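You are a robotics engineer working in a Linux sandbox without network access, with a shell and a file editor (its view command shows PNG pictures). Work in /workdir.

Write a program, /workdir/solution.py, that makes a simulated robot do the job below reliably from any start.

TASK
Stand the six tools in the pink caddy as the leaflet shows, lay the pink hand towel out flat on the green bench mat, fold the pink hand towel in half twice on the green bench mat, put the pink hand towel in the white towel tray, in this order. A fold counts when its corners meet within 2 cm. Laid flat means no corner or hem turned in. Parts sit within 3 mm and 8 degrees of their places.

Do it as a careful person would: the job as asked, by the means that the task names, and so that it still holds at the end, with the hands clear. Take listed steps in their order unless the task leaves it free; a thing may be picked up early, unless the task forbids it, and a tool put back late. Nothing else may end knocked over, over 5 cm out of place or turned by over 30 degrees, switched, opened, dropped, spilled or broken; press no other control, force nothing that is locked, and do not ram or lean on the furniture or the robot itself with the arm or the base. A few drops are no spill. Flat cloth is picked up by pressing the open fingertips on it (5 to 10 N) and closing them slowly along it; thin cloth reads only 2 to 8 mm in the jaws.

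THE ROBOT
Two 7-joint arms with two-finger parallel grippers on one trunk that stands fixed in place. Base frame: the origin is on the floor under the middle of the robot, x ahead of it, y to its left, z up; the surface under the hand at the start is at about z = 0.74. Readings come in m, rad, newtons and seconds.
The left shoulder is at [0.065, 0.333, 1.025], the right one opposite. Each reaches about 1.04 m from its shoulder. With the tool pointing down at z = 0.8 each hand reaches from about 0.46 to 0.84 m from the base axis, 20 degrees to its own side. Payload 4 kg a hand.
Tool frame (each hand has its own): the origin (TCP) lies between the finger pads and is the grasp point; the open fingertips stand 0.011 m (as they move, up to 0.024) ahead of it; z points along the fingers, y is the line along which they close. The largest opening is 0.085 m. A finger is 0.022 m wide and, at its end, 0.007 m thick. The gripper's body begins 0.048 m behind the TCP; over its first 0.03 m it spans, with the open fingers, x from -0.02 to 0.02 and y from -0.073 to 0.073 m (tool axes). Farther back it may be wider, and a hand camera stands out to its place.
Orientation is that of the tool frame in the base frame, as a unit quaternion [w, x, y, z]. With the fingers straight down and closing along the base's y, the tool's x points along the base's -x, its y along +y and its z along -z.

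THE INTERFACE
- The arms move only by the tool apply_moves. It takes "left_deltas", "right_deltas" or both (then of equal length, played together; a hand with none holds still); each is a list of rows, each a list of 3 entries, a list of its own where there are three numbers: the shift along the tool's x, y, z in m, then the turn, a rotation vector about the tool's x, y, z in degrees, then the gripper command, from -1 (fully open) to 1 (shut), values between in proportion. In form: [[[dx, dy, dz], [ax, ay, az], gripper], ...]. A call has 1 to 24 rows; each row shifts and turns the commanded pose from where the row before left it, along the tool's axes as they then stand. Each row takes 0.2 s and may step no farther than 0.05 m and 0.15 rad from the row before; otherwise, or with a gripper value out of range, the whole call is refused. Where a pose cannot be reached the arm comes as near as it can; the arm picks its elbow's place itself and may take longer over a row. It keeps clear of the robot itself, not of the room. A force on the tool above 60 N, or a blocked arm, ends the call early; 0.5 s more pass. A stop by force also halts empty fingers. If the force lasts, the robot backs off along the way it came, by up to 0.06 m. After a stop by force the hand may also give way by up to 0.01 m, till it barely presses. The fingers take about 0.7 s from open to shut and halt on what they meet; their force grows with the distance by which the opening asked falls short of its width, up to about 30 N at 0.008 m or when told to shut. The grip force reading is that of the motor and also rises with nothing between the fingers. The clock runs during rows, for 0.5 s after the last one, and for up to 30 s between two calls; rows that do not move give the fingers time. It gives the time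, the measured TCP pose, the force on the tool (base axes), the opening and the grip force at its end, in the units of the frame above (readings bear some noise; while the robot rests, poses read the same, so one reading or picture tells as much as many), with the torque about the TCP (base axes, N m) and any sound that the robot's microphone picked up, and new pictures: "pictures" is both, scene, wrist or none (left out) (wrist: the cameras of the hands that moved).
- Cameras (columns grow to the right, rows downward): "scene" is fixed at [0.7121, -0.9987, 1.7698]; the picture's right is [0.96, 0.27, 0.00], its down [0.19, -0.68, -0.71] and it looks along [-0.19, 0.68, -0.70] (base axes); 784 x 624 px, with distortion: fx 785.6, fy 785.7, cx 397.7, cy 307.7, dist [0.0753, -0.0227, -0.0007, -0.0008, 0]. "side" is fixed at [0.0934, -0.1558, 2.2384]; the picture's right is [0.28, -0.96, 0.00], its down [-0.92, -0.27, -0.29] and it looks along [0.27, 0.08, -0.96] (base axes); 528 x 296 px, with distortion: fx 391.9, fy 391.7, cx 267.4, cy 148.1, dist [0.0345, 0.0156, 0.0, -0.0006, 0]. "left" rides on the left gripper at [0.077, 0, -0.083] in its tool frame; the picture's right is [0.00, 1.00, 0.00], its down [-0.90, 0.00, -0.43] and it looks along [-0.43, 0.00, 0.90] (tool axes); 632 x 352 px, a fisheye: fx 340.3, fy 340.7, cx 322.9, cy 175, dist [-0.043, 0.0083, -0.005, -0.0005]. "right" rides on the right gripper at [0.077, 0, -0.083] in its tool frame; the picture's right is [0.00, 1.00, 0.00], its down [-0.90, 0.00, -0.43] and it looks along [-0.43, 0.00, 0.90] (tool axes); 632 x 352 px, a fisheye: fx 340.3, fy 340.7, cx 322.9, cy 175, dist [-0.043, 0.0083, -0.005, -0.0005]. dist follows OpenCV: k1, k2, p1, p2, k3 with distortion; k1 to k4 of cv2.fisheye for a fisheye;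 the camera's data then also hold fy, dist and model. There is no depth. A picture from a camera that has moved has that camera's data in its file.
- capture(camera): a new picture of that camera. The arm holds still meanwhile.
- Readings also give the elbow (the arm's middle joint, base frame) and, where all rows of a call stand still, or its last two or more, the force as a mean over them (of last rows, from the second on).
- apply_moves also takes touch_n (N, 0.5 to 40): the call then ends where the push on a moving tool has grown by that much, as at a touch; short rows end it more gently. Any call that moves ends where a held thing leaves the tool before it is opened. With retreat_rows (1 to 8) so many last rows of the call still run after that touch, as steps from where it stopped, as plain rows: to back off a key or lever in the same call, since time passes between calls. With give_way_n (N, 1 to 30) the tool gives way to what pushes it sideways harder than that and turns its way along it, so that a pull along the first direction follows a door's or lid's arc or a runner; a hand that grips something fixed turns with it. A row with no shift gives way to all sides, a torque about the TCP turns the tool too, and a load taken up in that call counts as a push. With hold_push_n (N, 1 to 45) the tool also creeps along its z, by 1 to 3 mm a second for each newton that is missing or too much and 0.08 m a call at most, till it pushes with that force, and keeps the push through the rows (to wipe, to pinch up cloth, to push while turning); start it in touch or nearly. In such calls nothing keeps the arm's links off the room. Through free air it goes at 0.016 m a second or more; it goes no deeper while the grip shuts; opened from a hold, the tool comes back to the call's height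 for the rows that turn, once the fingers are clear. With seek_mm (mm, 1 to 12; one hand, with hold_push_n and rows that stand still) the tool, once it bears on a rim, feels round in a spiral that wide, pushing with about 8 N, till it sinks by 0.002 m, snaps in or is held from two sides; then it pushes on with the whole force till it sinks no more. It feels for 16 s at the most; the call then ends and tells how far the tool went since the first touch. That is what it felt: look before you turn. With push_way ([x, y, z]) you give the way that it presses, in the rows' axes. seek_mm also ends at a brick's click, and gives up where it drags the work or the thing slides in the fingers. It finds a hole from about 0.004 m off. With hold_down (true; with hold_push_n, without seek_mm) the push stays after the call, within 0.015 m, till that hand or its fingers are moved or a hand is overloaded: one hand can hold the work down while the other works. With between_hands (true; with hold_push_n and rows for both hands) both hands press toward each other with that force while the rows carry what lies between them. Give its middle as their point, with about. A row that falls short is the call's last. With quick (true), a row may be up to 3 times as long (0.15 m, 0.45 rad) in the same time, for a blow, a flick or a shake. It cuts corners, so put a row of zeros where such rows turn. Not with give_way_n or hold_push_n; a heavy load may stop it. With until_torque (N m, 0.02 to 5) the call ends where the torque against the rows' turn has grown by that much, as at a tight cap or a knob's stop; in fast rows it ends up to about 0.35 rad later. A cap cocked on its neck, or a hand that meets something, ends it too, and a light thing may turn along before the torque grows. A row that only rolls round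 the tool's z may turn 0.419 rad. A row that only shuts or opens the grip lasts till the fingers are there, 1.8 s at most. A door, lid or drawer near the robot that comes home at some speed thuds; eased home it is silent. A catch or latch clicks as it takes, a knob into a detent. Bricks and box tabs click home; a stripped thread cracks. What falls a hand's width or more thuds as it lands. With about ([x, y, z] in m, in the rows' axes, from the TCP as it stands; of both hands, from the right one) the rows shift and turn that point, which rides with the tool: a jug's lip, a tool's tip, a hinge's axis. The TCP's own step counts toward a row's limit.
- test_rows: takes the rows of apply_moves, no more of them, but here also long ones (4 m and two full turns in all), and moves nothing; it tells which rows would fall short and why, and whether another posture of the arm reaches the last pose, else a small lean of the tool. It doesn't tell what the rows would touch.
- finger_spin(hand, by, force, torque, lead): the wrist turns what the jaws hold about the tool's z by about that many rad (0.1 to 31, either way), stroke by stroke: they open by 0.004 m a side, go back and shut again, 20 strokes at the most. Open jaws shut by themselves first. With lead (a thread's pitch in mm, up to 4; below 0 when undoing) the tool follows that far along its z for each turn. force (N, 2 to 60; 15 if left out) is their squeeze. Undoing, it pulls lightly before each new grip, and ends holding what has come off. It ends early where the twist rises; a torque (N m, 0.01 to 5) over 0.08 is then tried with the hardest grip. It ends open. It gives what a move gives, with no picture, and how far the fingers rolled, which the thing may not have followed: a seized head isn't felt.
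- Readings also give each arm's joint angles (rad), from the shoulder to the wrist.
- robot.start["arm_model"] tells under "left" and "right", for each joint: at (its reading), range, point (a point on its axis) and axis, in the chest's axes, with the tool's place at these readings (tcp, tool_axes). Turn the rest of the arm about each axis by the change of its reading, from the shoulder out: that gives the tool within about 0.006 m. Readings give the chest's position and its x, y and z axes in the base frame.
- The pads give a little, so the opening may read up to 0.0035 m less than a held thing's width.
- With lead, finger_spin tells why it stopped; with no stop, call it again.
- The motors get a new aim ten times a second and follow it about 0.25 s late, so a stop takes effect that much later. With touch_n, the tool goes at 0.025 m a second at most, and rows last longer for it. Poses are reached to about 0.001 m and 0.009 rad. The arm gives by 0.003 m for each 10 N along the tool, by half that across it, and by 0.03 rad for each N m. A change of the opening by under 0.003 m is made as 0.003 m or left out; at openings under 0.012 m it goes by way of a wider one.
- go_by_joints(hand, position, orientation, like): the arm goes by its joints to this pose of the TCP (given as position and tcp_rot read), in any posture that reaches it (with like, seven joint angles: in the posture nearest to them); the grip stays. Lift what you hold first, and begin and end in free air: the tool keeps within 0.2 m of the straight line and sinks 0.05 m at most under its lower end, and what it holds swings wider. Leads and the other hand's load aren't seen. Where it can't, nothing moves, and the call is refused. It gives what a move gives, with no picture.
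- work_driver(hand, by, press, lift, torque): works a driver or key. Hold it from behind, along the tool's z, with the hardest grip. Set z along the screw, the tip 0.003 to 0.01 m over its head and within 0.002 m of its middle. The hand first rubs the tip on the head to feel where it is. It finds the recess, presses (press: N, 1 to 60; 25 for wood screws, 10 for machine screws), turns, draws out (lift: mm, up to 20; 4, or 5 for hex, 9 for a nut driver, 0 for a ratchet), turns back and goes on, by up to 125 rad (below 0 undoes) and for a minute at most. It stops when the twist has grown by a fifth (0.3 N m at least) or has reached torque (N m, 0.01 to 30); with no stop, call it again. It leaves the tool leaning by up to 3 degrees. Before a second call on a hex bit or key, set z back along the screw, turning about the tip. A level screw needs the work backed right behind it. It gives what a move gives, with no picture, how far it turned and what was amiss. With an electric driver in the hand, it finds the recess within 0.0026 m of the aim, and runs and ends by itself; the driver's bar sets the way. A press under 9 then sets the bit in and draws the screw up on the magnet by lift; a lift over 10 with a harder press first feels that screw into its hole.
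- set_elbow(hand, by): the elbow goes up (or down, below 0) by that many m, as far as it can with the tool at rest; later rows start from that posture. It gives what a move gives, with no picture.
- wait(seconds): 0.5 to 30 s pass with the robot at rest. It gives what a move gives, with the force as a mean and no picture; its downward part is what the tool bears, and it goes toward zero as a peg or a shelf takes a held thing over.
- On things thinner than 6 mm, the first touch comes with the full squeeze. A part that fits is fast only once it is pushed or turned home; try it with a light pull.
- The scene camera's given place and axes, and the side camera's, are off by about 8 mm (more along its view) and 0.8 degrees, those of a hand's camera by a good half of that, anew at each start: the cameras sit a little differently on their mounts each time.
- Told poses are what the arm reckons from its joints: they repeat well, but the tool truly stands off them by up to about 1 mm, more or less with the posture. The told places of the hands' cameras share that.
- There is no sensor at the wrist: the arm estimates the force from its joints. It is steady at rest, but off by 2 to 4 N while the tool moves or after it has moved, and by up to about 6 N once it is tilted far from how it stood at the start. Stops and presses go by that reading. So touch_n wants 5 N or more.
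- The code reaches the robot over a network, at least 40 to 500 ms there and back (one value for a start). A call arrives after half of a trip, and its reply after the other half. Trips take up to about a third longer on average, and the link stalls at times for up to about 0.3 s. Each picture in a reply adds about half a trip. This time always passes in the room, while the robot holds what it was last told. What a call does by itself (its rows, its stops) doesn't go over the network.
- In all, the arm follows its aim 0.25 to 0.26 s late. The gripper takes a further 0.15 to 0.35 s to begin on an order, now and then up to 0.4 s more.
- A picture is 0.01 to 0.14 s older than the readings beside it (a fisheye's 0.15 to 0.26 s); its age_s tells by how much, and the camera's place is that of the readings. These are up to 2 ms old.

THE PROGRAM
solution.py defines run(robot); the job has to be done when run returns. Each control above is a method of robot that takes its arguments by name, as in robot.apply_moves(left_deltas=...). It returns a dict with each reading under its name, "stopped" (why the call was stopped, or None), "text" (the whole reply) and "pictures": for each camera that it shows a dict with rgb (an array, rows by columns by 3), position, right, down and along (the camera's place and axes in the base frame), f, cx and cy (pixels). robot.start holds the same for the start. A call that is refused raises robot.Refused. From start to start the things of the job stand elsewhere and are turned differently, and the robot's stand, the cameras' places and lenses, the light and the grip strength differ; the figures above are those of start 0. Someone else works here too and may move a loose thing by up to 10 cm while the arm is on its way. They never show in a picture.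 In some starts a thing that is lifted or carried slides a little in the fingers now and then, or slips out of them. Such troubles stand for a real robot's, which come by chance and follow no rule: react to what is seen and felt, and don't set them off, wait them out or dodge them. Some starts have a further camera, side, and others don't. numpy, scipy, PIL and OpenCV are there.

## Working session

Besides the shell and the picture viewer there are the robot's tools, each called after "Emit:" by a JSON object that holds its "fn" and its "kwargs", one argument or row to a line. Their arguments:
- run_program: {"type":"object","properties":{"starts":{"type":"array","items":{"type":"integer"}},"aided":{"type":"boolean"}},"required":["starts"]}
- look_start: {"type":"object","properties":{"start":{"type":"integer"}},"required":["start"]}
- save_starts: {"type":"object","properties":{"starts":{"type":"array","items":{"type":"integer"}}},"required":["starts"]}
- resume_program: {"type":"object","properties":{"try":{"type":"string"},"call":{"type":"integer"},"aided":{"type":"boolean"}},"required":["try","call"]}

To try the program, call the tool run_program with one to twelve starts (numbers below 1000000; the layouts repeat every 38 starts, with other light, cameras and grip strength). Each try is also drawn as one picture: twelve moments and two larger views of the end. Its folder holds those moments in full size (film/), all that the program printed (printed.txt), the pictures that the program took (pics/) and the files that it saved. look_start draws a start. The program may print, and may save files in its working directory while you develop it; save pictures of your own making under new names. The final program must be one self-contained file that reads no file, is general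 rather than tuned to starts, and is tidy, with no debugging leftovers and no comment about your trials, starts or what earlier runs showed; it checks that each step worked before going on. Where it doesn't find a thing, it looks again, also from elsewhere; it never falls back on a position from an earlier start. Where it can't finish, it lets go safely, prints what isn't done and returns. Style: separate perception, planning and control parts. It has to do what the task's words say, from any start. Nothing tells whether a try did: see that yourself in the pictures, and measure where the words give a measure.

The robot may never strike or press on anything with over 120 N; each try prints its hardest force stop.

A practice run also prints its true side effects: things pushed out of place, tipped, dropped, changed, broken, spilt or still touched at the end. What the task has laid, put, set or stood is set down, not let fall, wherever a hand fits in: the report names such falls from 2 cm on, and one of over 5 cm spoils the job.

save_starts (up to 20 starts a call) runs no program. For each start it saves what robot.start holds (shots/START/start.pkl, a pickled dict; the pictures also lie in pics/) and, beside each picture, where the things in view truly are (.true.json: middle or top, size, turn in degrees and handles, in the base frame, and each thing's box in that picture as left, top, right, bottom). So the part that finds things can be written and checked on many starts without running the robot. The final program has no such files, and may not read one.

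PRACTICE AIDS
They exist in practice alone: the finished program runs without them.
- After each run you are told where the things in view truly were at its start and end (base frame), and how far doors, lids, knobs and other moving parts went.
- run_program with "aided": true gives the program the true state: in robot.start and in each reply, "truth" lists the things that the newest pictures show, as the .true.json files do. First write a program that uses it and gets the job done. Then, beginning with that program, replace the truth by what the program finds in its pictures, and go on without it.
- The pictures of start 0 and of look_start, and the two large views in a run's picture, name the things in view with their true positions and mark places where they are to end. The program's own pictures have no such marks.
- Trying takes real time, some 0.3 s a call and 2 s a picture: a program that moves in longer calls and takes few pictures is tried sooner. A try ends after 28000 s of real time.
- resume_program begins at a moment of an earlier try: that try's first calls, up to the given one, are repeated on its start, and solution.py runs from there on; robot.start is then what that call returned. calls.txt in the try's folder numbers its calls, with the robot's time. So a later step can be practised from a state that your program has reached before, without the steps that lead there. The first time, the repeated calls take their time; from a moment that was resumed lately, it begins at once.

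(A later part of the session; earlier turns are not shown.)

```bash
cd /workdir && wc -l src/*.py && cat src/d_cloth.py
```

```text
   111 src/a_core.py
   253 src/b_model.py
     1 src/b_model0.py
   103 src/c_cam.py
   173 src/c_find.py
   151 src/c_fit.py
   123 src/c_towel.py
   347 src/d_cloth.py
    99 src/d_kin.py
   268 src/d_plan.py
   182 src/e_rig.py
   233 src/e_tools.py
   169 src/e_towel.py
    10 src/f_run.py
  2223 total


# ---------------------------------------------------------------- pinching and laying cloth

PINCH_OPENING, HOVER, WIPE = 0.05, 0.06, 0.025
HEM_INSET, SIDE_INSET = PINCH_OPENING / 2 + 0.01, 0.014
PITCHES = (0, 12, -12, 24, -24)
FARTHEST_HANG = 0.21


@dataclass
class Pinch:
    """Where on the towel a hand takes hold: for each turn off the best closing line, the place.

    The best closing line has the heading outward, toward the edge that will lead.
    """
    outward: float
    places: dict
    layers: int = 1
    opening: float = PINCH_OPENING

    @property
    def point(self):
        return next(iter(self.places.values()))


@dataclass
class Lay:
    """How hanging cloth of some length is laid: the hands go the way and end about a point, at most span apart.

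    They start so far back that the lower hem is dragged a little, which keeps it from turning under.
    At the end the pinched pleat is drawn out, and the cloth is wiped ahead.
    """
    end: np.ndarray
    way: float
    length: float
    span: float
    drag: float
    wipe: float
    floor: float = BENCH_Z
    layers: int = 1

    def curve(self, side, span):
        """The fingertips' way on one side (1 is left, going forward)."""
        share = np.linspace(1, 0, 8)
        back = np.r_[(self.length + self.drag) * share * (0.55 + 0.45 * share), 0.0]
        xy = self.end + side * span / 2 * direction(self.way + 90) - np.outer(back, direction(self.way))
        return np.c_[xy, self.floor + np.r_[0.025 + self.length * share, 0.006 + self.layers * CLOTH]]

    def lifting(self, pose, top):
        halfway = pose.toward(top, 0.5)
        return [pose.raised(0.05), halfway.raised(min(0.05, 0.5 * (top.p[2] - pose.p[2]))), top]

    def leaving(self, R, opening):
        """How a hand with these axes lets go: its two shifts, and the opening."""
        ahead = at_height(direction(self.way), 0.0)
        return opening / 2 * R[:, 1] * np.sign(R[:, 1] @ ahead), self.wipe * ahead, opening + 0.005


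@dataclass
class Turnover:
    """How an edge is laid on the opposite one: on each side the fingertips go in an arc from a start to an end.

    They come to the start by drawing the whole towel along. At the end they open a little and
    brush the pinched hem forward, so that it falls open.
    """
    starts: dict
    ends: dict
    way: float
    height: float
    brush: float

    @property
    def span(self):
        return np.linalg.norm(self.starts[1] - self.starts[-1])

    def curve(self, side, span):
        start, end = self.starts[side], self.ends[side]
        angle = np.radians(np.linspace(0, 180, 9))
        height = np.linspace(0.012, self.height, 9) + 0.375 * np.linalg.norm(end - start) * np.sin(angle)
        return np.c_[start + np.outer((1 - np.cos(angle)) / 2, end - start), BENCH_Z + height]

    def lifting(self, pose, top):
        return [top]

    def leaving(self, R, opening):
        ahead = at_height(direction(self.way), 0.0)
        return self.brush * ahead, 0.015 * (ahead + UP), 0.025


def by_fingertips(point, R, opening=0.0):
    """The hand's pose with the middle of its fingertips at the point."""
    return Pose(point - R[:, 2] * fingertip_reach(opening), R)


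@dataclass
class Hold:
    """One hand's part in a carry: its pinch and pose there, its side, and its axes at the top and end of the lay."""
    pinch: Pinch
    pose: Pose
    side: int
    top: np.ndarray
    end: np.ndarray
    cost: float

    def lifting(self, lay, span):
        return lay.lifting(self.pose, self.laying(lay, span)[0])

    def laying(self, lay, span):
        points = lay.curve(self.side, span)
        shares = np.clip(np.linspace(0, 1.2, len(points)), 0, 1)
        return [by_fingertips(point, Pose(point, self.top).toward(Pose(point, self.end), share).R)
                for point, share in zip(points, shares)]


def above(arm, pose):
    """The pose raised over all things."""
    return arm.within_reach(pose.raised(CEILING + 0.03 - pose.p[2]))


def at_ease(arm, pose):
    q = arm.posture(pose)
    return q is not None and arm.joint_margin(q) > 0.1 and q[3] > 0.25


def ways_to_hold(around, pinch, lay, side, span):
    """The holds that one hand can take at a pinch and keep through the lay, with their postures; the best first."""
    arm, curve = around.arm, lay.curve(side, lay.span)
    choices = itertools.product(pinch.places, (90, -90), PITCHES)
    for turn, flip, pitch in sorted(choices, key=lambda choice: 1.5 * abs(choice[0]) + abs(choice[2])):
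        R = hand_axes(pinch.outward + turn + flip, pitch)
        height = BENCH_Z + pinch.layers * CLOTH + 0.011 * abs(R[2, 0])
        pose = by_fingertips(at_height(pinch.places[turn], height), R, pinch.opening)
        if not (at_ease(arm, pose) and at_ease(arm, pose.raised(HOVER))):
            continue
        yaw = lay.way + turn + flip
        last = curve[-1] + sum(lay.leaving(hand_axes(yaw), pinch.opening)[:2])
        tops = (rot("y", -tilt) @ hand_axes(yaw, pitch) for tilt in (0, 15, 30, 45, -15))
        top = next((R for R in tops if at_ease(arm, by_fingertips(curve[0], R))), None)
        ends = (hand_axes(yaw, end_pitch) for end_pitch in (pitch,) + PITCHES)
        end = next((R for R in ends if all(at_ease(arm, by_fingertips(p, R)) for p in (curve[-2], last))), None)
        if top is not None and end is not None:
            hold = Hold(pinch, pose, side, top, end, (1.5 * abs(turn) + abs(pitch)) / 20)
            postures = postures_along(around, hold, lay, span)
            if postures is not None:
                yield hold, postures


def postures_along(around, hold, lay, span):
    """The arm's postures at the poses of a carry, where it can follow them and keeps clear; else None."""
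    arm, opening, laying = around.arm, hold.pinch.opening, hold.laying(lay, lay.span)
    *shifts, last_opening = lay.leaving(hold.end, opening)
    stages = [(pose, opening) for pose in (above(arm, hold.pose), hold.pose.raised(HOVER), hold.pose)]
    stages += [(pose, 0.01) for pose in hold.lifting(lay, span) + laying[::2]]
    stages += [(laying[-1].shifted(sum(shifts) - 0.006 * UP), last_opening)]
    q, postures = arm.posture(stages[0][0]), []
    for pose, _ in stages:
        steps = None if q is None else arm.follow(q, [pose])
        if steps is None or arm.joint_margin(steps[-1]) < 0.08 or steps[-1][3] < 0.2:
            return None
        q = steps[-1]
        postures.append((pose, q))
    for (pose, q), (_, width) in zip(postures, stages):
        hand = {gripper(width): ORIGIN}
        if min(around.gap(pose, hand, q), around.leaflet_gap(pose, hand) + 0.03) < 0.002:
            return None
    return postures


def hands_apart(arms, first, second):
    hand = gripper(PINCH_OPENING)
    return all(gap_of_balls(arms[0].balls(qa), arms[1].balls(qb)) > 0.01 and gap_between(hand, a, hand, b) > 0.012
               for (a, qa), (b, qb) in zip(first, second))


def plan_carry(arounds, pinches, lay):
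    """How the hands take hold at one or two pinches, so that they can lift the towel and lay it; or None."""
    if not all(pinch.places for pinch in pinches):
        return None
    middle = np.mean([pinch.point for pinch in pinches], axis=0)
    span = np.linalg.norm(pinches[0].point - pinches[-1].point)
    sides = [int(np.sign(cross(direction(pinch.outward), pinch.point - middle))) for pinch in pinches]
    leftward = math.cos(math.radians(lay.way)) * sides[0]
    orders = [HANDS, HANDS[::-1]][::1 if leftward > 0 else -1][:1 if abs(leftward) > 0.7 else 2]
    for hands in orders:
        options = [list(itertools.islice(ways_to_hold(arounds[hand], pinch, lay, side, span), 8 if span else 1))
                   for hand, pinch, side in zip(hands, pinches, sides)]
        for choice in sorted(itertools.product(*options), key=lambda choice: sum(hold.cost for hold, _ in choice)):
            if not span or hands_apart([arounds[hand].arm for hand in hands], choice[0][1], choice[1][1]):
                return {hand: hold for hand, (hold, _) in zip(hands, choice)}, lay
    return None


def first_carry(arounds, wishes):
    """The plan for the first of these pinches and lays that the arms can do, or None."""
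    return next(filter(None, (plan_carry(arounds, pinches, lay) for pinches, lay in wishes)), None)


# ---------------------------------------------------------------- spreading, folding and stowing


def plan_spread_place(things):
    """Where the open towel is clear of all things and lies best on the mat: its middle and its turn."""
    rim = at_height(box(TOWEL_LENGTH, TOWEL_WIDTH), 0.0)
    rim = np.r_[rim, points_along(rim, np.roll(rim, -1, axis=0), 0.01)[0]]
    shifts = Chart((-0.035, -0.08), (-0.01, 0.1), 0.005).xy.reshape(-1, 2)
    best, most = None, -np.inf
    for turn in range(-30, 31, 3):
        points = things[MAT].p[:2] + shifts[:, None] + (rim @ rot("z", turn).T)[:, :2]
        room = np.min([off_footprint(*thing, points).min(axis=1) for thing in without(things).items()], axis=0)
        overhang = off_footprint(MAT, things[MAT], points).max(axis=1)
        merit = (2 * np.minimum(room, 0.012) + 0.5 * np.minimum(room, 0.035) - np.maximum(overhang, -0.01)
                 - 0.1 * np.linalg.norm(shifts - [-0.02, 0], axis=1) - 1e-4 * abs(turn))
        if merit.max() > most:
            best, most = (things[MAT].p[:2] + shifts[merit.argmax()], turn), merit.max()
    return best


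def place_for_fingers(outline, tip, outward):
    """The place nearest to the tip at which both open fingertips stand on the cloth, or None."""
    chart = Chart(tip.point - 0.11, tip.point + 0.11, 0.001)
    mask = cv2.fillPoly(np.zeros(chart.xy.shape[:2], np.float32), [np.round(chart.index(outline)).astype(np.int32)], 1)
    places = chart.xy[40:-40, 40:-40].reshape(-1, 2)
    soles = [along * direction(outward) + across * direction(outward + 90)
             for along in (-HEM_INSET, 0, HEM_INSET) for across in (-SIDE_INSET, SIDE_INSET)]
    places = places[np.all([sample(mask, chart.index(places + sole)) > 0.5 for sole in soles], axis=0)]
    return places[np.linalg.norm(places - tip.point, axis=1).argmin()] if len(places) else None


def pinch_at_tip(outline, tip, outward):
    places = {turn: place_for_fingers(outline, tip, outward + turn) for turn in (0, 20, -20, 40, -40, 65, -65)}
    return Pinch(outward, {turn: place for turn, place in places.items() if place is not None})


def edges_to_take(outline, tips):
    """Pairs of tips that may be the ends of a short edge, each with a merit and the edge's outward heading."""
    found = []
    for first, second in itertools.permutations(tips, 2):
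        edge = second.point - first.point
        length, outward = np.linalg.norm(edge), heading(edge) - 90
        beyond = ((outline - first.point) @ direction(outward)).max()
        if 0.11 < length < TOWEL_WIDTH + 0.015 and beyond < 0.06:
            unlike = sum(abs(tip.angle - 90) for tip in (first, second))
            found.append((0.5 * length - 0.001 * unlike - 1.5 * beyond, first, second, wrap(outward)))
    return found


def lays_of_spreading(mat, place, away):
    """Ways to lay the hanging towel at the place, going away from the robot or toward it; the best first."""
    middle, turn = place
    way, length = turn + (0 if away else 180), TOWEL_LENGTH - HEM_INSET - PINCH_OPENING / 2
    end = middle + (length - TOWEL_LENGTH / 2 - WIPE) * direction(way)
    if away:
        options = [(end - short * direction(way), drag) for short in (0, 0.015, 0.03) for drag in (0.08, 0.05)]
    else:
        end = end + (end[0] + length - mat.p[0] - FARTHEST_HANG) * direction(way)
        options = [(end + drag * direction(way), drag) for drag in DRAGS]
    return [Lay(end, way, length, TOWEL_WIDTH - 2 * SIDE_INSET, drag, WIPE) for end, drag in options]


DRAGS = (0.03, 0.015, 0.0)


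def plan_spreading(arounds, outline, place, away):
    """A carry that takes the towel by the ends of a short edge and lays it out at the place.

    Away tells whether its far edge is to be preferred, or its near one. Where no edge can be had,
    one hand draws out a tip.
    """
    mat, tips = arounds["left"].mat, tips_of(outline)
    edges = edges_to_take(outline, tips)
    edges.sort(key=lambda edge: -edge[0] - 0.06 * math.cos(math.radians(edge[3])) * (1 if away else -1))

    def wishes():
        for _, first, second, outward in edges[:4]:
            pinches = [pinch_at_tip(outline, tip, outward + np.clip(wrap(along - 90 - outward), -40, 40))
                       for tip, along in ((first, first.going), (second, second.coming))]
            for lay in lays_of_spreading(mat, place, abs(outward) < 120):
                yield pinches, lay
        for tip in sorted(tips, key=lambda tip: abs(tip.angle - 90)):
            lay = Lay(place[0] + 0.11 * direction(place[1]), place[1], 0.3, 0.0, 0.03, WIPE)
            yield [pinch_at_tip(outline, tip, tip.outward)], lay

    return first_carry(arounds, wishes())


FOLD = {1: dict(opening=0.05, hem=0.033, side=0.016, short=0.03, height=0.022, brush=0.035, shift=0.01),
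        2: dict(opening=0.05, hem=0.04, side=0.024, short=0.038, height=0.038, brush=0.04, shift=0.0)}


def plan_fold(arounds, sheet, way, draw, layers, sideways=0.0):
    """The carry that draws the towel back and turns its rear edge over on the one that faces the way; or None."""
    F = FOLD[layers]
    right_front, left_front, left_back, right_back = np.roll(sheet.corners, -sheet.toward(way), axis=0)
    ahead, left = unit(right_front + left_front - left_back - right_back), unit(left_back - right_back)
    points = {1: left_back - F["side"] * left + F["hem"] * ahead, -1: right_back + F["side"] * left + F["hem"] * ahead}
    middle = (left_front + right_front) / 2 - (F["hem"] + F["opening"] / 2 + F["short"] + draw) * ahead
    span, across = np.linalg.norm(points[1] - points[-1]), unit(left_front - right_front)
    lay = Turnover({side: point - draw * ahead for side, point in points.items()},
                   {side: middle + (side * span / 2 + sideways * F["shift"]) * across for side in points},
                   heading(ahead), F["height"], F["brush"])
    return plan_carry(arounds, [Pinch(lay.way, {0: point}, layers, F["opening"]) for point in points.values()], lay)


def half_of(sheet, way, draw):
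    """The sheet as it will lie when drawn back and folded this way."""
    corners = np.roll(sheet.corners, -sheet.toward(way), axis=0)
    corners[2:] = (corners[2:] + corners[1::-1]) / 2
    corners = at_height(corners - (0.018 + draw) * direction(way), 0.0)
    return Sheet(points_along(corners, np.roll(corners, -1, axis=0), OUTLINE_STEP)[0][:, :2])


def plan_second_fold(arounds, sheet, way):
    return next(filter(None, (plan_fold(arounds, sheet, way, draw, 2) for draw in (0.0, 0.04, 0.08))), None)


def plan_folding(arounds, sheet):
    """The carry of the first fold and the way of the second, such that the arms can do both; or None."""
    k = int((sheet.sides[:2] + sheet.sides[2:]).argmax())
    first = wrap(heading(sheet.edges[k] - sheet.edges[k + 2]), 180)
    draws = sorted(np.arange(0, 0.16, 0.03), key=lambda draw: abs(sheet.middle[0] - draw - HANDY_CREASE))
    for draw, sideways in itertools.product(draws, (-1, 1)):
        plan, second = plan_fold(arounds, sheet, first, draw, 1, sideways), first + 90 * sideways
        if plan and plan_second_fold(arounds, half_of(sheet, first, draw), second):
            return plan, second
    return None


HANDY_CREASE = 0.42
STOW = dict(opening=0.07, inset=0.055, wipe=0.0, drag=0.07, aside=0.0)


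def plan_stowing(arounds, sheet, hem_heading, open_heading, tray):
    """Taken near its loose hems, the folded towel is drawn into the middle of the tray."""
    k = sheet.toward(hem_heading)
    outward, depth = heading(sheet.edges[k]) - 90, sheet.sides[[k - 1, (k + 1) % 4]].mean()
    aside = STOW["aside"] * np.sign(direction(open_heading) @ direction(outward + 90))
    point = sheet.corners[k] + sheet.edges[k] / 2 - STOW["inset"] * direction(outward) + aside * direction(outward + 90)
    pinch, length = Pinch(outward, {0: point}, 4, STOW["opening"]), depth - STOW["inset"] - STOW["opening"] / 2

    def wishes():
        for flip in (0, 180):
            way = outward + wrap(tray.yaw - outward, 180) + flip
            end = tray.p[:2] + (length - depth / 2) * direction(way) + aside * direction(way + 90)
            yield [pinch], Lay(end, way, length + 0.01, 0.0, STOW["drag"], STOW["wipe"], BENCH_Z + TRAY_FLOOR, 4)

    return first_carry(arounds, wishes())
```

```bash
cd /workdir && cat src/e_towel.py && cat src/e_rig.py && cat src/f_run.py
```

```text
# ---------------------------------------------------------------- the towel


class TowelJob:
    """Spreads the towel, folds it twice and puts it in the tray."""

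    eye = "left"

    def __init__(self, bench):
        self.bench, self.rig, self.things = bench, bench.rig, bench.things
        self.place, self.away = None, True

    def arounds(self, *ignored):
        things = {shape: pose for shape, pose in self.things.items() if shape not in ignored}
        return {hand: Surroundings(self.rig.arms[hand], things) for hand in HANDS}

    def look(self, target=None, z=BENCH_Z + CLOTH):
        """The towel's outline."""
        if target is None:
            target = self.things[MAT].p[:2] if self.place is None else self.place[0]
        self.bench.park(other(self.eye))
        views = []
        for yaw, height in ((180, 0.5), (180, 0.55), (90, 0.5), (270, 0.5)):
            view = self.bench.look_at(self.eye, target, yaw, height, 8)
            if view is None:
                continue
            views.append(view)
            outline = towel_outline([view], self.things[MAT], z)
            if outline is not None:
                if seen_whole(outline, view):
                    self.view = view
                    return outline
                target = (outline.min(axis=0) + outline.max(axis=0)) / 2
        outline = towel_outline(views, self.things[MAT], z) if views else None
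        if outline is None:
            raise Setback("the towel was not found")
        self.view = views[-1]
        return outline

    def find_tray(self):
        self.things[MAT] = find_mat([self.view]) or self.things[MAT]
        mat = self.things[MAT].p
        self.things[TRAY] = find_tray(self.view, self.things[MAT]) or self.bench.search(
            self.eye, lambda view: find_tray(view, self.things[MAT]), [(mat + [0, -0.2, 0], 180), (mat + [0, -0.2, 0], 90)], "tray")
        self.place = plan_spread_place(self.things)

    def holding(self, hands):
        return [hand for hand in hands if self.rig.width(hand) > 0.0015]

    def pinch(self, poses, push):
        """Presses the open fingertips on the cloth and closes them along it."""
        rig = self.rig
        rig.glide({hand: [pose.raised(0.014)] for hand, pose in poses.items()}, step=0.02)
        rig.glide({hand: [pose.raised(-0.002)] for hand, pose in poses.items()}, step=0.004, touch_n=10)
        rig.set_fingers(poses, None, rows=5, rest=0, hold_push_n=push)
        rig.set_fingers(poses, 0.0, rows=5, rest=0, hold_push_n=push)
        for _ in range(2):
            if self.shift(dict.fromkeys(poses, 0.008 * UP), step=0.004, rest=2):
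                break

    def approach(self, holds):
        """Brings the hands over their pinches; two of them come the last part together, each from its own side."""
        bench, arms = self.bench, self.rig.arms
        if self.eye not in holds:
            bench.park(self.eye)
        for hand in sorted(holds, key=lambda hand: hand != self.eye):
            aside = [0, 0.08 * np.sign(arms[hand].shoulder[1]) * (len(holds) - 1), 0]
            bench.travel(hand, arms[hand].within_reach(above(arms[hand], holds[hand].pose).shifted(aside)))
        self.rig.glide({hand: [above(arms[hand], hold.pose), hold.pose.raised(HOVER)] for hand, hold in holds.items()})

    push = 8

    def take_hold(self, holds):
        """Pinches the towel with each of the hands; one that gets nothing tries again. True if all hold it."""
        rig = self.rig
        opening = max(hold.pinch.opening for hold in holds.values())
        rig.set_fingers(holds, opening, rest=0)
        self.approach(holds)
        empty = list(holds)
        for attempt in range(2):
            if attempt:
                rig.set_fingers(empty, opening)
            self.pinch({hand: holds[hand].pose for hand in empty}, self.push)
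            empty = [hand for hand in holds if hand not in self.holding(holds)]
            if not empty:
                return True
        rig.glide({hand: [hold.pose.raised(0.008)] for hand, hold in holds.items()}, step=0.01)
        rig.set_fingers(holds, opening, rows=3)
        self.lift_off(holds)
        return False

    def shift(self, shifts, opening=None, **manner):
        return self.rig.glide({hand: [self.rig.aims[hand].shifted(by)] for hand, by in shifts.items()}, opening, **manner)

    def lift_off(self, hands):
        rig = self.rig
        rig.glide({hand: [rig.arms[hand].within_reach(rig.aims[hand].raised(HOVER))] for hand in hands}, step=0.02)

    def wipe_out(self, holds, lay):
        """Sets the pinched pleat down and wipes it out as the fingers open."""
        moves = {hand: lay.leaving(hold.end, hold.pinch.opening) for hand, hold in holds.items()}
        opening = max(move[2] for move in moves.values())
        self.shift(dict.fromkeys(holds, -0.012 * UP), step=0.004, touch_n=7)
        self.shift({hand: move[0] for hand, move in moves.items()}, opening, rows=8, rest=1, hold_push_n=6)
        if lay.wipe:
            self.shift({hand: move[1] for hand, move in moves.items()}, step=0.006, hold_push_n=6)
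        self.lift_off(holds)

    def carry(self, holds, lay):
        """Pinches the towel, lifts it till it hangs free, draws it taut and lays it. True if it stayed in hand."""
        rig = self.rig
        if not self.take_hold(holds):
            return False
        points = [hold.pose.to_world(UP * fingertip_reach(0.0)) for hold in holds.values()]
        span = min(np.linalg.norm(points[0] - points[-1]), lay.span)
        rig.glide({hand: hold.lifting(lay, span) for hand, hold in holds.items()}, step=0.025, rest=1)
        if lay.span > span + 0.002 and len(self.holding(holds)) == 2:
            if rig.glide({hand: hold.laying(lay, lay.span)[:1] for hand, hold in holds.items()}, step=0.004, touch_n=5):
                span = lay.span
            else:
                tips = [rig.pose(hand).to_world(UP * fingertip_reach(0.0)) for hand in HANDS]
                span = np.linalg.norm(tips[0] - tips[1]) - 0.006
        rig.glide({hand: hold.laying(lay, span) for hand, hold in holds.items()}, step=0.025)
        kept = len(self.holding(holds)) == len(holds)
        self.wipe_out(holds, lay)
        return kept

    def turn_over(self, holds, lay):
        """Pinches an edge, carries it over and brushes its hem open."""
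        rig = self.rig
        if not self.take_hold(holds):
            return False
        rig.glide({hand: hold.laying(lay, lay.span) for hand, hold in holds.items()}, step=0.018)
        *shifts, opening = lay.leaving(None, None)
        rig.set_fingers(holds, opening, rows=2, rest=2)
        for by in shifts:
            self.shift(dict.fromkeys(holds, by), step=0.008)
        self.lift_off(holds)
        return True

    def spread(self):
        for _ in range(6):
            outline = self.look()
            if self.place is None:
                self.find_tray()
            sheet = Sheet(outline)
            if sheet.is_flat() and off_footprint(MAT, self.things[MAT], outline).max() < 0.012:
                return sheet
            plan = plan_spreading(self.arounds(), outline, self.place, self.away)
            if plan is None:
                raise Setback("the towel cannot be gripped where it lies")
            self.away = abs(wrap(plan[1].way)) > 90
            self.carry(*plan)
        raise Setback("the towel does not lie flat")

    def run(self):
        for shape in [shape for shape in self.things if shape.name == "towel"]:
            del self.things[shape]
        sheet = self.spread()
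        (holds, first), second = plan_folding(self.arounds(), sheet)
        self.turn_over(holds, first)
        sheet = Sheet(self.look(z=BENCH_Z + 2 * CLOTH))
        self.turn_over(*plan_second_fold(self.arounds(), sheet, second))
        sheet = Sheet(self.look(z=BENCH_Z + 3 * CLOTH))
        tray = self.things[TRAY]
        self.carry(*plan_stowing(self.arounds(TRAY), sheet, second, first.way, tray))
        sheet = Sheet(self.look(tray.p[:2] + [0, 0.08], z=BENCH_Z + 4 * CLOTH))


# ======================================================================================
# Control
# ======================================================================================


class Rig:
    """The robot's readings, moves and cameras."""

    def __init__(self, robot):
        self.robot, self.readings = robot, robot.start
        self.arms = {hand: ArmModel(robot.start, hand) for hand in HANDS}
        self.opening = {hand: self.width(hand) if self.width(hand) > 0.03 else 0.0 for hand in HANDS}
        self.aims = {hand: self.pose(hand) for hand in HANDS}
        self.mount_errors, self.greys = {}, {}

    def pose(self, hand):
        w, x, y, z = self.readings[f"{hand}_tcp_rot"]
        return Pose(self.readings[f"{hand}_position"], Rotation.from_quat([x, y, z, w]).as_matrix())

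    def joints(self, hand):
        return np.array(self.readings[f"{hand}_joint angles"])

    def width(self, hand):
        return self.readings[f"{hand}_gripper_width"]

    def force(self, hand):
        return np.array(self.readings[f"{hand}_contact_force"])

    def view(self, camera, picture):
        view = View(picture, self.mount_errors.get(camera), self.greys.get(camera))
        self.greys.setdefault(camera, view.grey)
        if camera in HANDS:
            fingers = gripper(self.width(camera)).solids[:6]
            view.blank_out(fingers, self.pose(camera), 3 if camera in self.mount_errors else 16)
        return view

    def look(self, camera):
        return self.view(camera, self.robot.capture(camera=camera)["pictures"][camera])

    def call(self, control, **arguments):
        """Runs one of the robot's controls. True if it ran to its end."""
        try:
            self.readings = getattr(self.robot, control)(**arguments)
        except self.robot.Refused as refusal:
            raise Setback(f"a move was refused: {refusal}")
        for hand, aim in self.aims.items():
            now = self.pose(hand)
            if self.readings["stopped"] or np.linalg.norm(aim.p - now.p) + 0.1 * np.linalg.norm(aim.turn_to(now)) > 0.004:
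                self.aims[hand] = now
        return not self.readings["stopped"]

    def glide(self, paths, opening=None, step=0.035, rows=1, rest=0, **guards):
        """Moves the hands straight from pose to pose, the fingers going evenly to the opening.

        Each stretch takes at least so many rows; rest rows follow. True if nothing stopped it.
        """
        trail = {hand: [self.aims[hand]] for hand in paths}
        for goals in zip(*paths.values()):
            starts = [trail[hand][-1] for hand in paths]
            count = max([rows] + [steps_between(a, b, step, 0.14) for a, b in zip(starts, goals)])
            for hand, a, b in zip(paths, starts, goals):
                trail[hand] += [a.toward(b, (k + 1) / count) for k in range(count)]
        widths = {}
        for hand, poses in trail.items():
            last = self.opening[hand] if opening is None else opening
            widths[hand] = np.r_[np.linspace(self.opening[hand], last, len(poses)), [last] * rest]
            poses += poses[-1:] * rest
        return all(self.play({hand: (trail[hand][k:k + 25], widths[hand][k + 1:k + 25]) for hand in paths}, **guards)
                   for k in range(0, len(poses) - 1, 24))

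    def play(self, moves, **guards):
        """One call of apply_moves: for each hand its poses, and the openings from the second pose on."""
        rows = {}
        for hand, (poses, widths) in moves.items():
            grips = np.clip(1 - 2 * widths / FULL_OPENING, -1, 1).tolist()
            rows[f"{hand}_deltas"] = [[a.to_local(b.p).tolist(), np.degrees(a.turn_to(b)).tolist(), grip]
                                      for a, b, grip in zip(poses, poses[1:], grips)]
            self.aims[hand], self.opening[hand] = poses[-1], widths[-1]
        return self.call("apply_moves", **rows, **guards)

    def set_fingers(self, hands, opening, rows=1, rest=1, **guards):
        return self.glide({hand: [self.aims[hand]] for hand in hands}, opening, rows=rows, rest=rest, **guards)

    def swing(self, hand, pose, posture):
        x, y, z, w = Rotation.from_matrix(pose.R).as_quat().tolist()
        self.aims[hand] = pose
        return self.call("go_by_joints", hand=hand, position=pose.p.tolist(), orientation=[w, x, y, z],
                         like=posture.tolist())


def other(hand):
    return HANDS[1 - HANDS.index(hand)]


class Bench:
    """What is known of the things on the bench, and moves that keep clear of them."""

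    def __init__(self, rig):
        self.rig, self.things, self.held = rig, {}, {hand: {} for hand in HANDS}

    def around(self, hand, *ignored):
        things = {shape: pose for shape, pose in self.things.items() if shape not in ignored}
        return Surroundings(self.rig.arms[hand], things, self.rig.arms[other(hand)], self.rig.joints(other(hand)))

    def load(self, hand):
        return {gripper(max(self.rig.opening[hand], self.rig.width(hand))): ORIGIN, **self.held[hand]}

    def travel(self, hand, goal):
        """Takes the hand to a pose by way of the free air above the things."""
        rig = self.rig
        routes = plan_journey(self.around(hand), rig.pose(hand), rig.joints(hand), goal, self.load(hand))
        if routes is None:
            raise NoWay(f"the {hand} hand has no clear way")
        for route in routes:
            if route.straight:
                arrived = rig.glide({hand: route.up + [route.over] + route.down})
            else:
                arrived = ((not route.up or rig.glide({hand: route.up})) and rig.swing(hand, route.over, route.posture)
                           and (not route.down or rig.glide({hand: route.down})))
            if not arrived:
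                break
        if np.linalg.norm(rig.pose(hand).p - goal.p) > 0.01:
            raise Setback(f"the {hand} hand was stopped on its way")

    def rise(self, hand):
        way = self.around(hand).ascent(self.rig.pose(hand), self.load(hand))
        if way:
            self.rig.glide({hand: way})

    def look_at(self, hand, target, yaw, height, pitch=0.0):
        """A view of the target, or None where the hand cannot get to such a place."""
        pose = plan_look(self.around(hand), target, yaw, height, pitch)
        if pose is None:
            return None
        if not self.held[hand] and self.rig.opening[hand] < FULL_OPENING:
            self.rise(hand)
            self.rig.set_fingers([hand], FULL_OPENING, rest=0)
        try:
            self.travel(hand, pose)
        except NoWay:
            return None
        return self.rig.look(hand)

    def look_round(self, hand, target, yaws, height):
        views = [self.look_at(hand, target, yaw, height) for yaw in yaws]
        return [view for view in views if view is not None]

    def park(self, hand):
        """Takes the hand up and to its own side."""
        side = 1 if hand == "left" else -1
        for x, y in itertools.product((-0.08, 0.0, 0.08), (0.33, 0.25)):
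            pose = Pose(self.things[MAT].p + [x, side * y, 0.3], hand_axes(180, 10))
            pose = self.rig.arms[hand].within_reach(pose)
            if self.rig.arms[hand].posture(pose) is not None:
                return self.travel(hand, pose)

    def search(self, hand, finder, targets, what):
        """Looks from one place after another till the finder finds its thing in the view."""
        for target, yaw in targets:
            view = self.look_at(hand, target, yaw, 0.42, 12)
            found = None if view is None else finder(view)
            if found is not None:
                return found
        raise Setback(f"the {what} was not found")

    def find_mat(self):
        """Finds the mat, which also places the furniture, and the towel that lies on it."""
        rig = self.rig
        views = [rig.view(camera, picture) for camera, picture in rig.robot.start["pictures"].items()]
        mat = find_mat(views)
        for hand in HANDS if mat is None else ():
            rig.glide({hand: [rig.pose(hand).raised(0.06) @ Pose(np.zeros(3), rot("y", 15))]})
            views += [rig.look(hand), rig.look("scene")]
            mat = find_mat(views)
        if mat is None:
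            raise Setback("the mat was not found")
        self.things[MAT] = mat
        outline = towel_outline(views, mat, BENCH_Z + 0.015)
        if outline is not None:
            self.things.update([heap_of(outline)])


def run(robot):
    bench = Bench(Rig(robot))
    try:
        bench.find_mat()
        CaddyJob(bench).run()
        TowelJob(bench).run()
    except Setback as setback:
        print(f"Not done: {setback}.")
```

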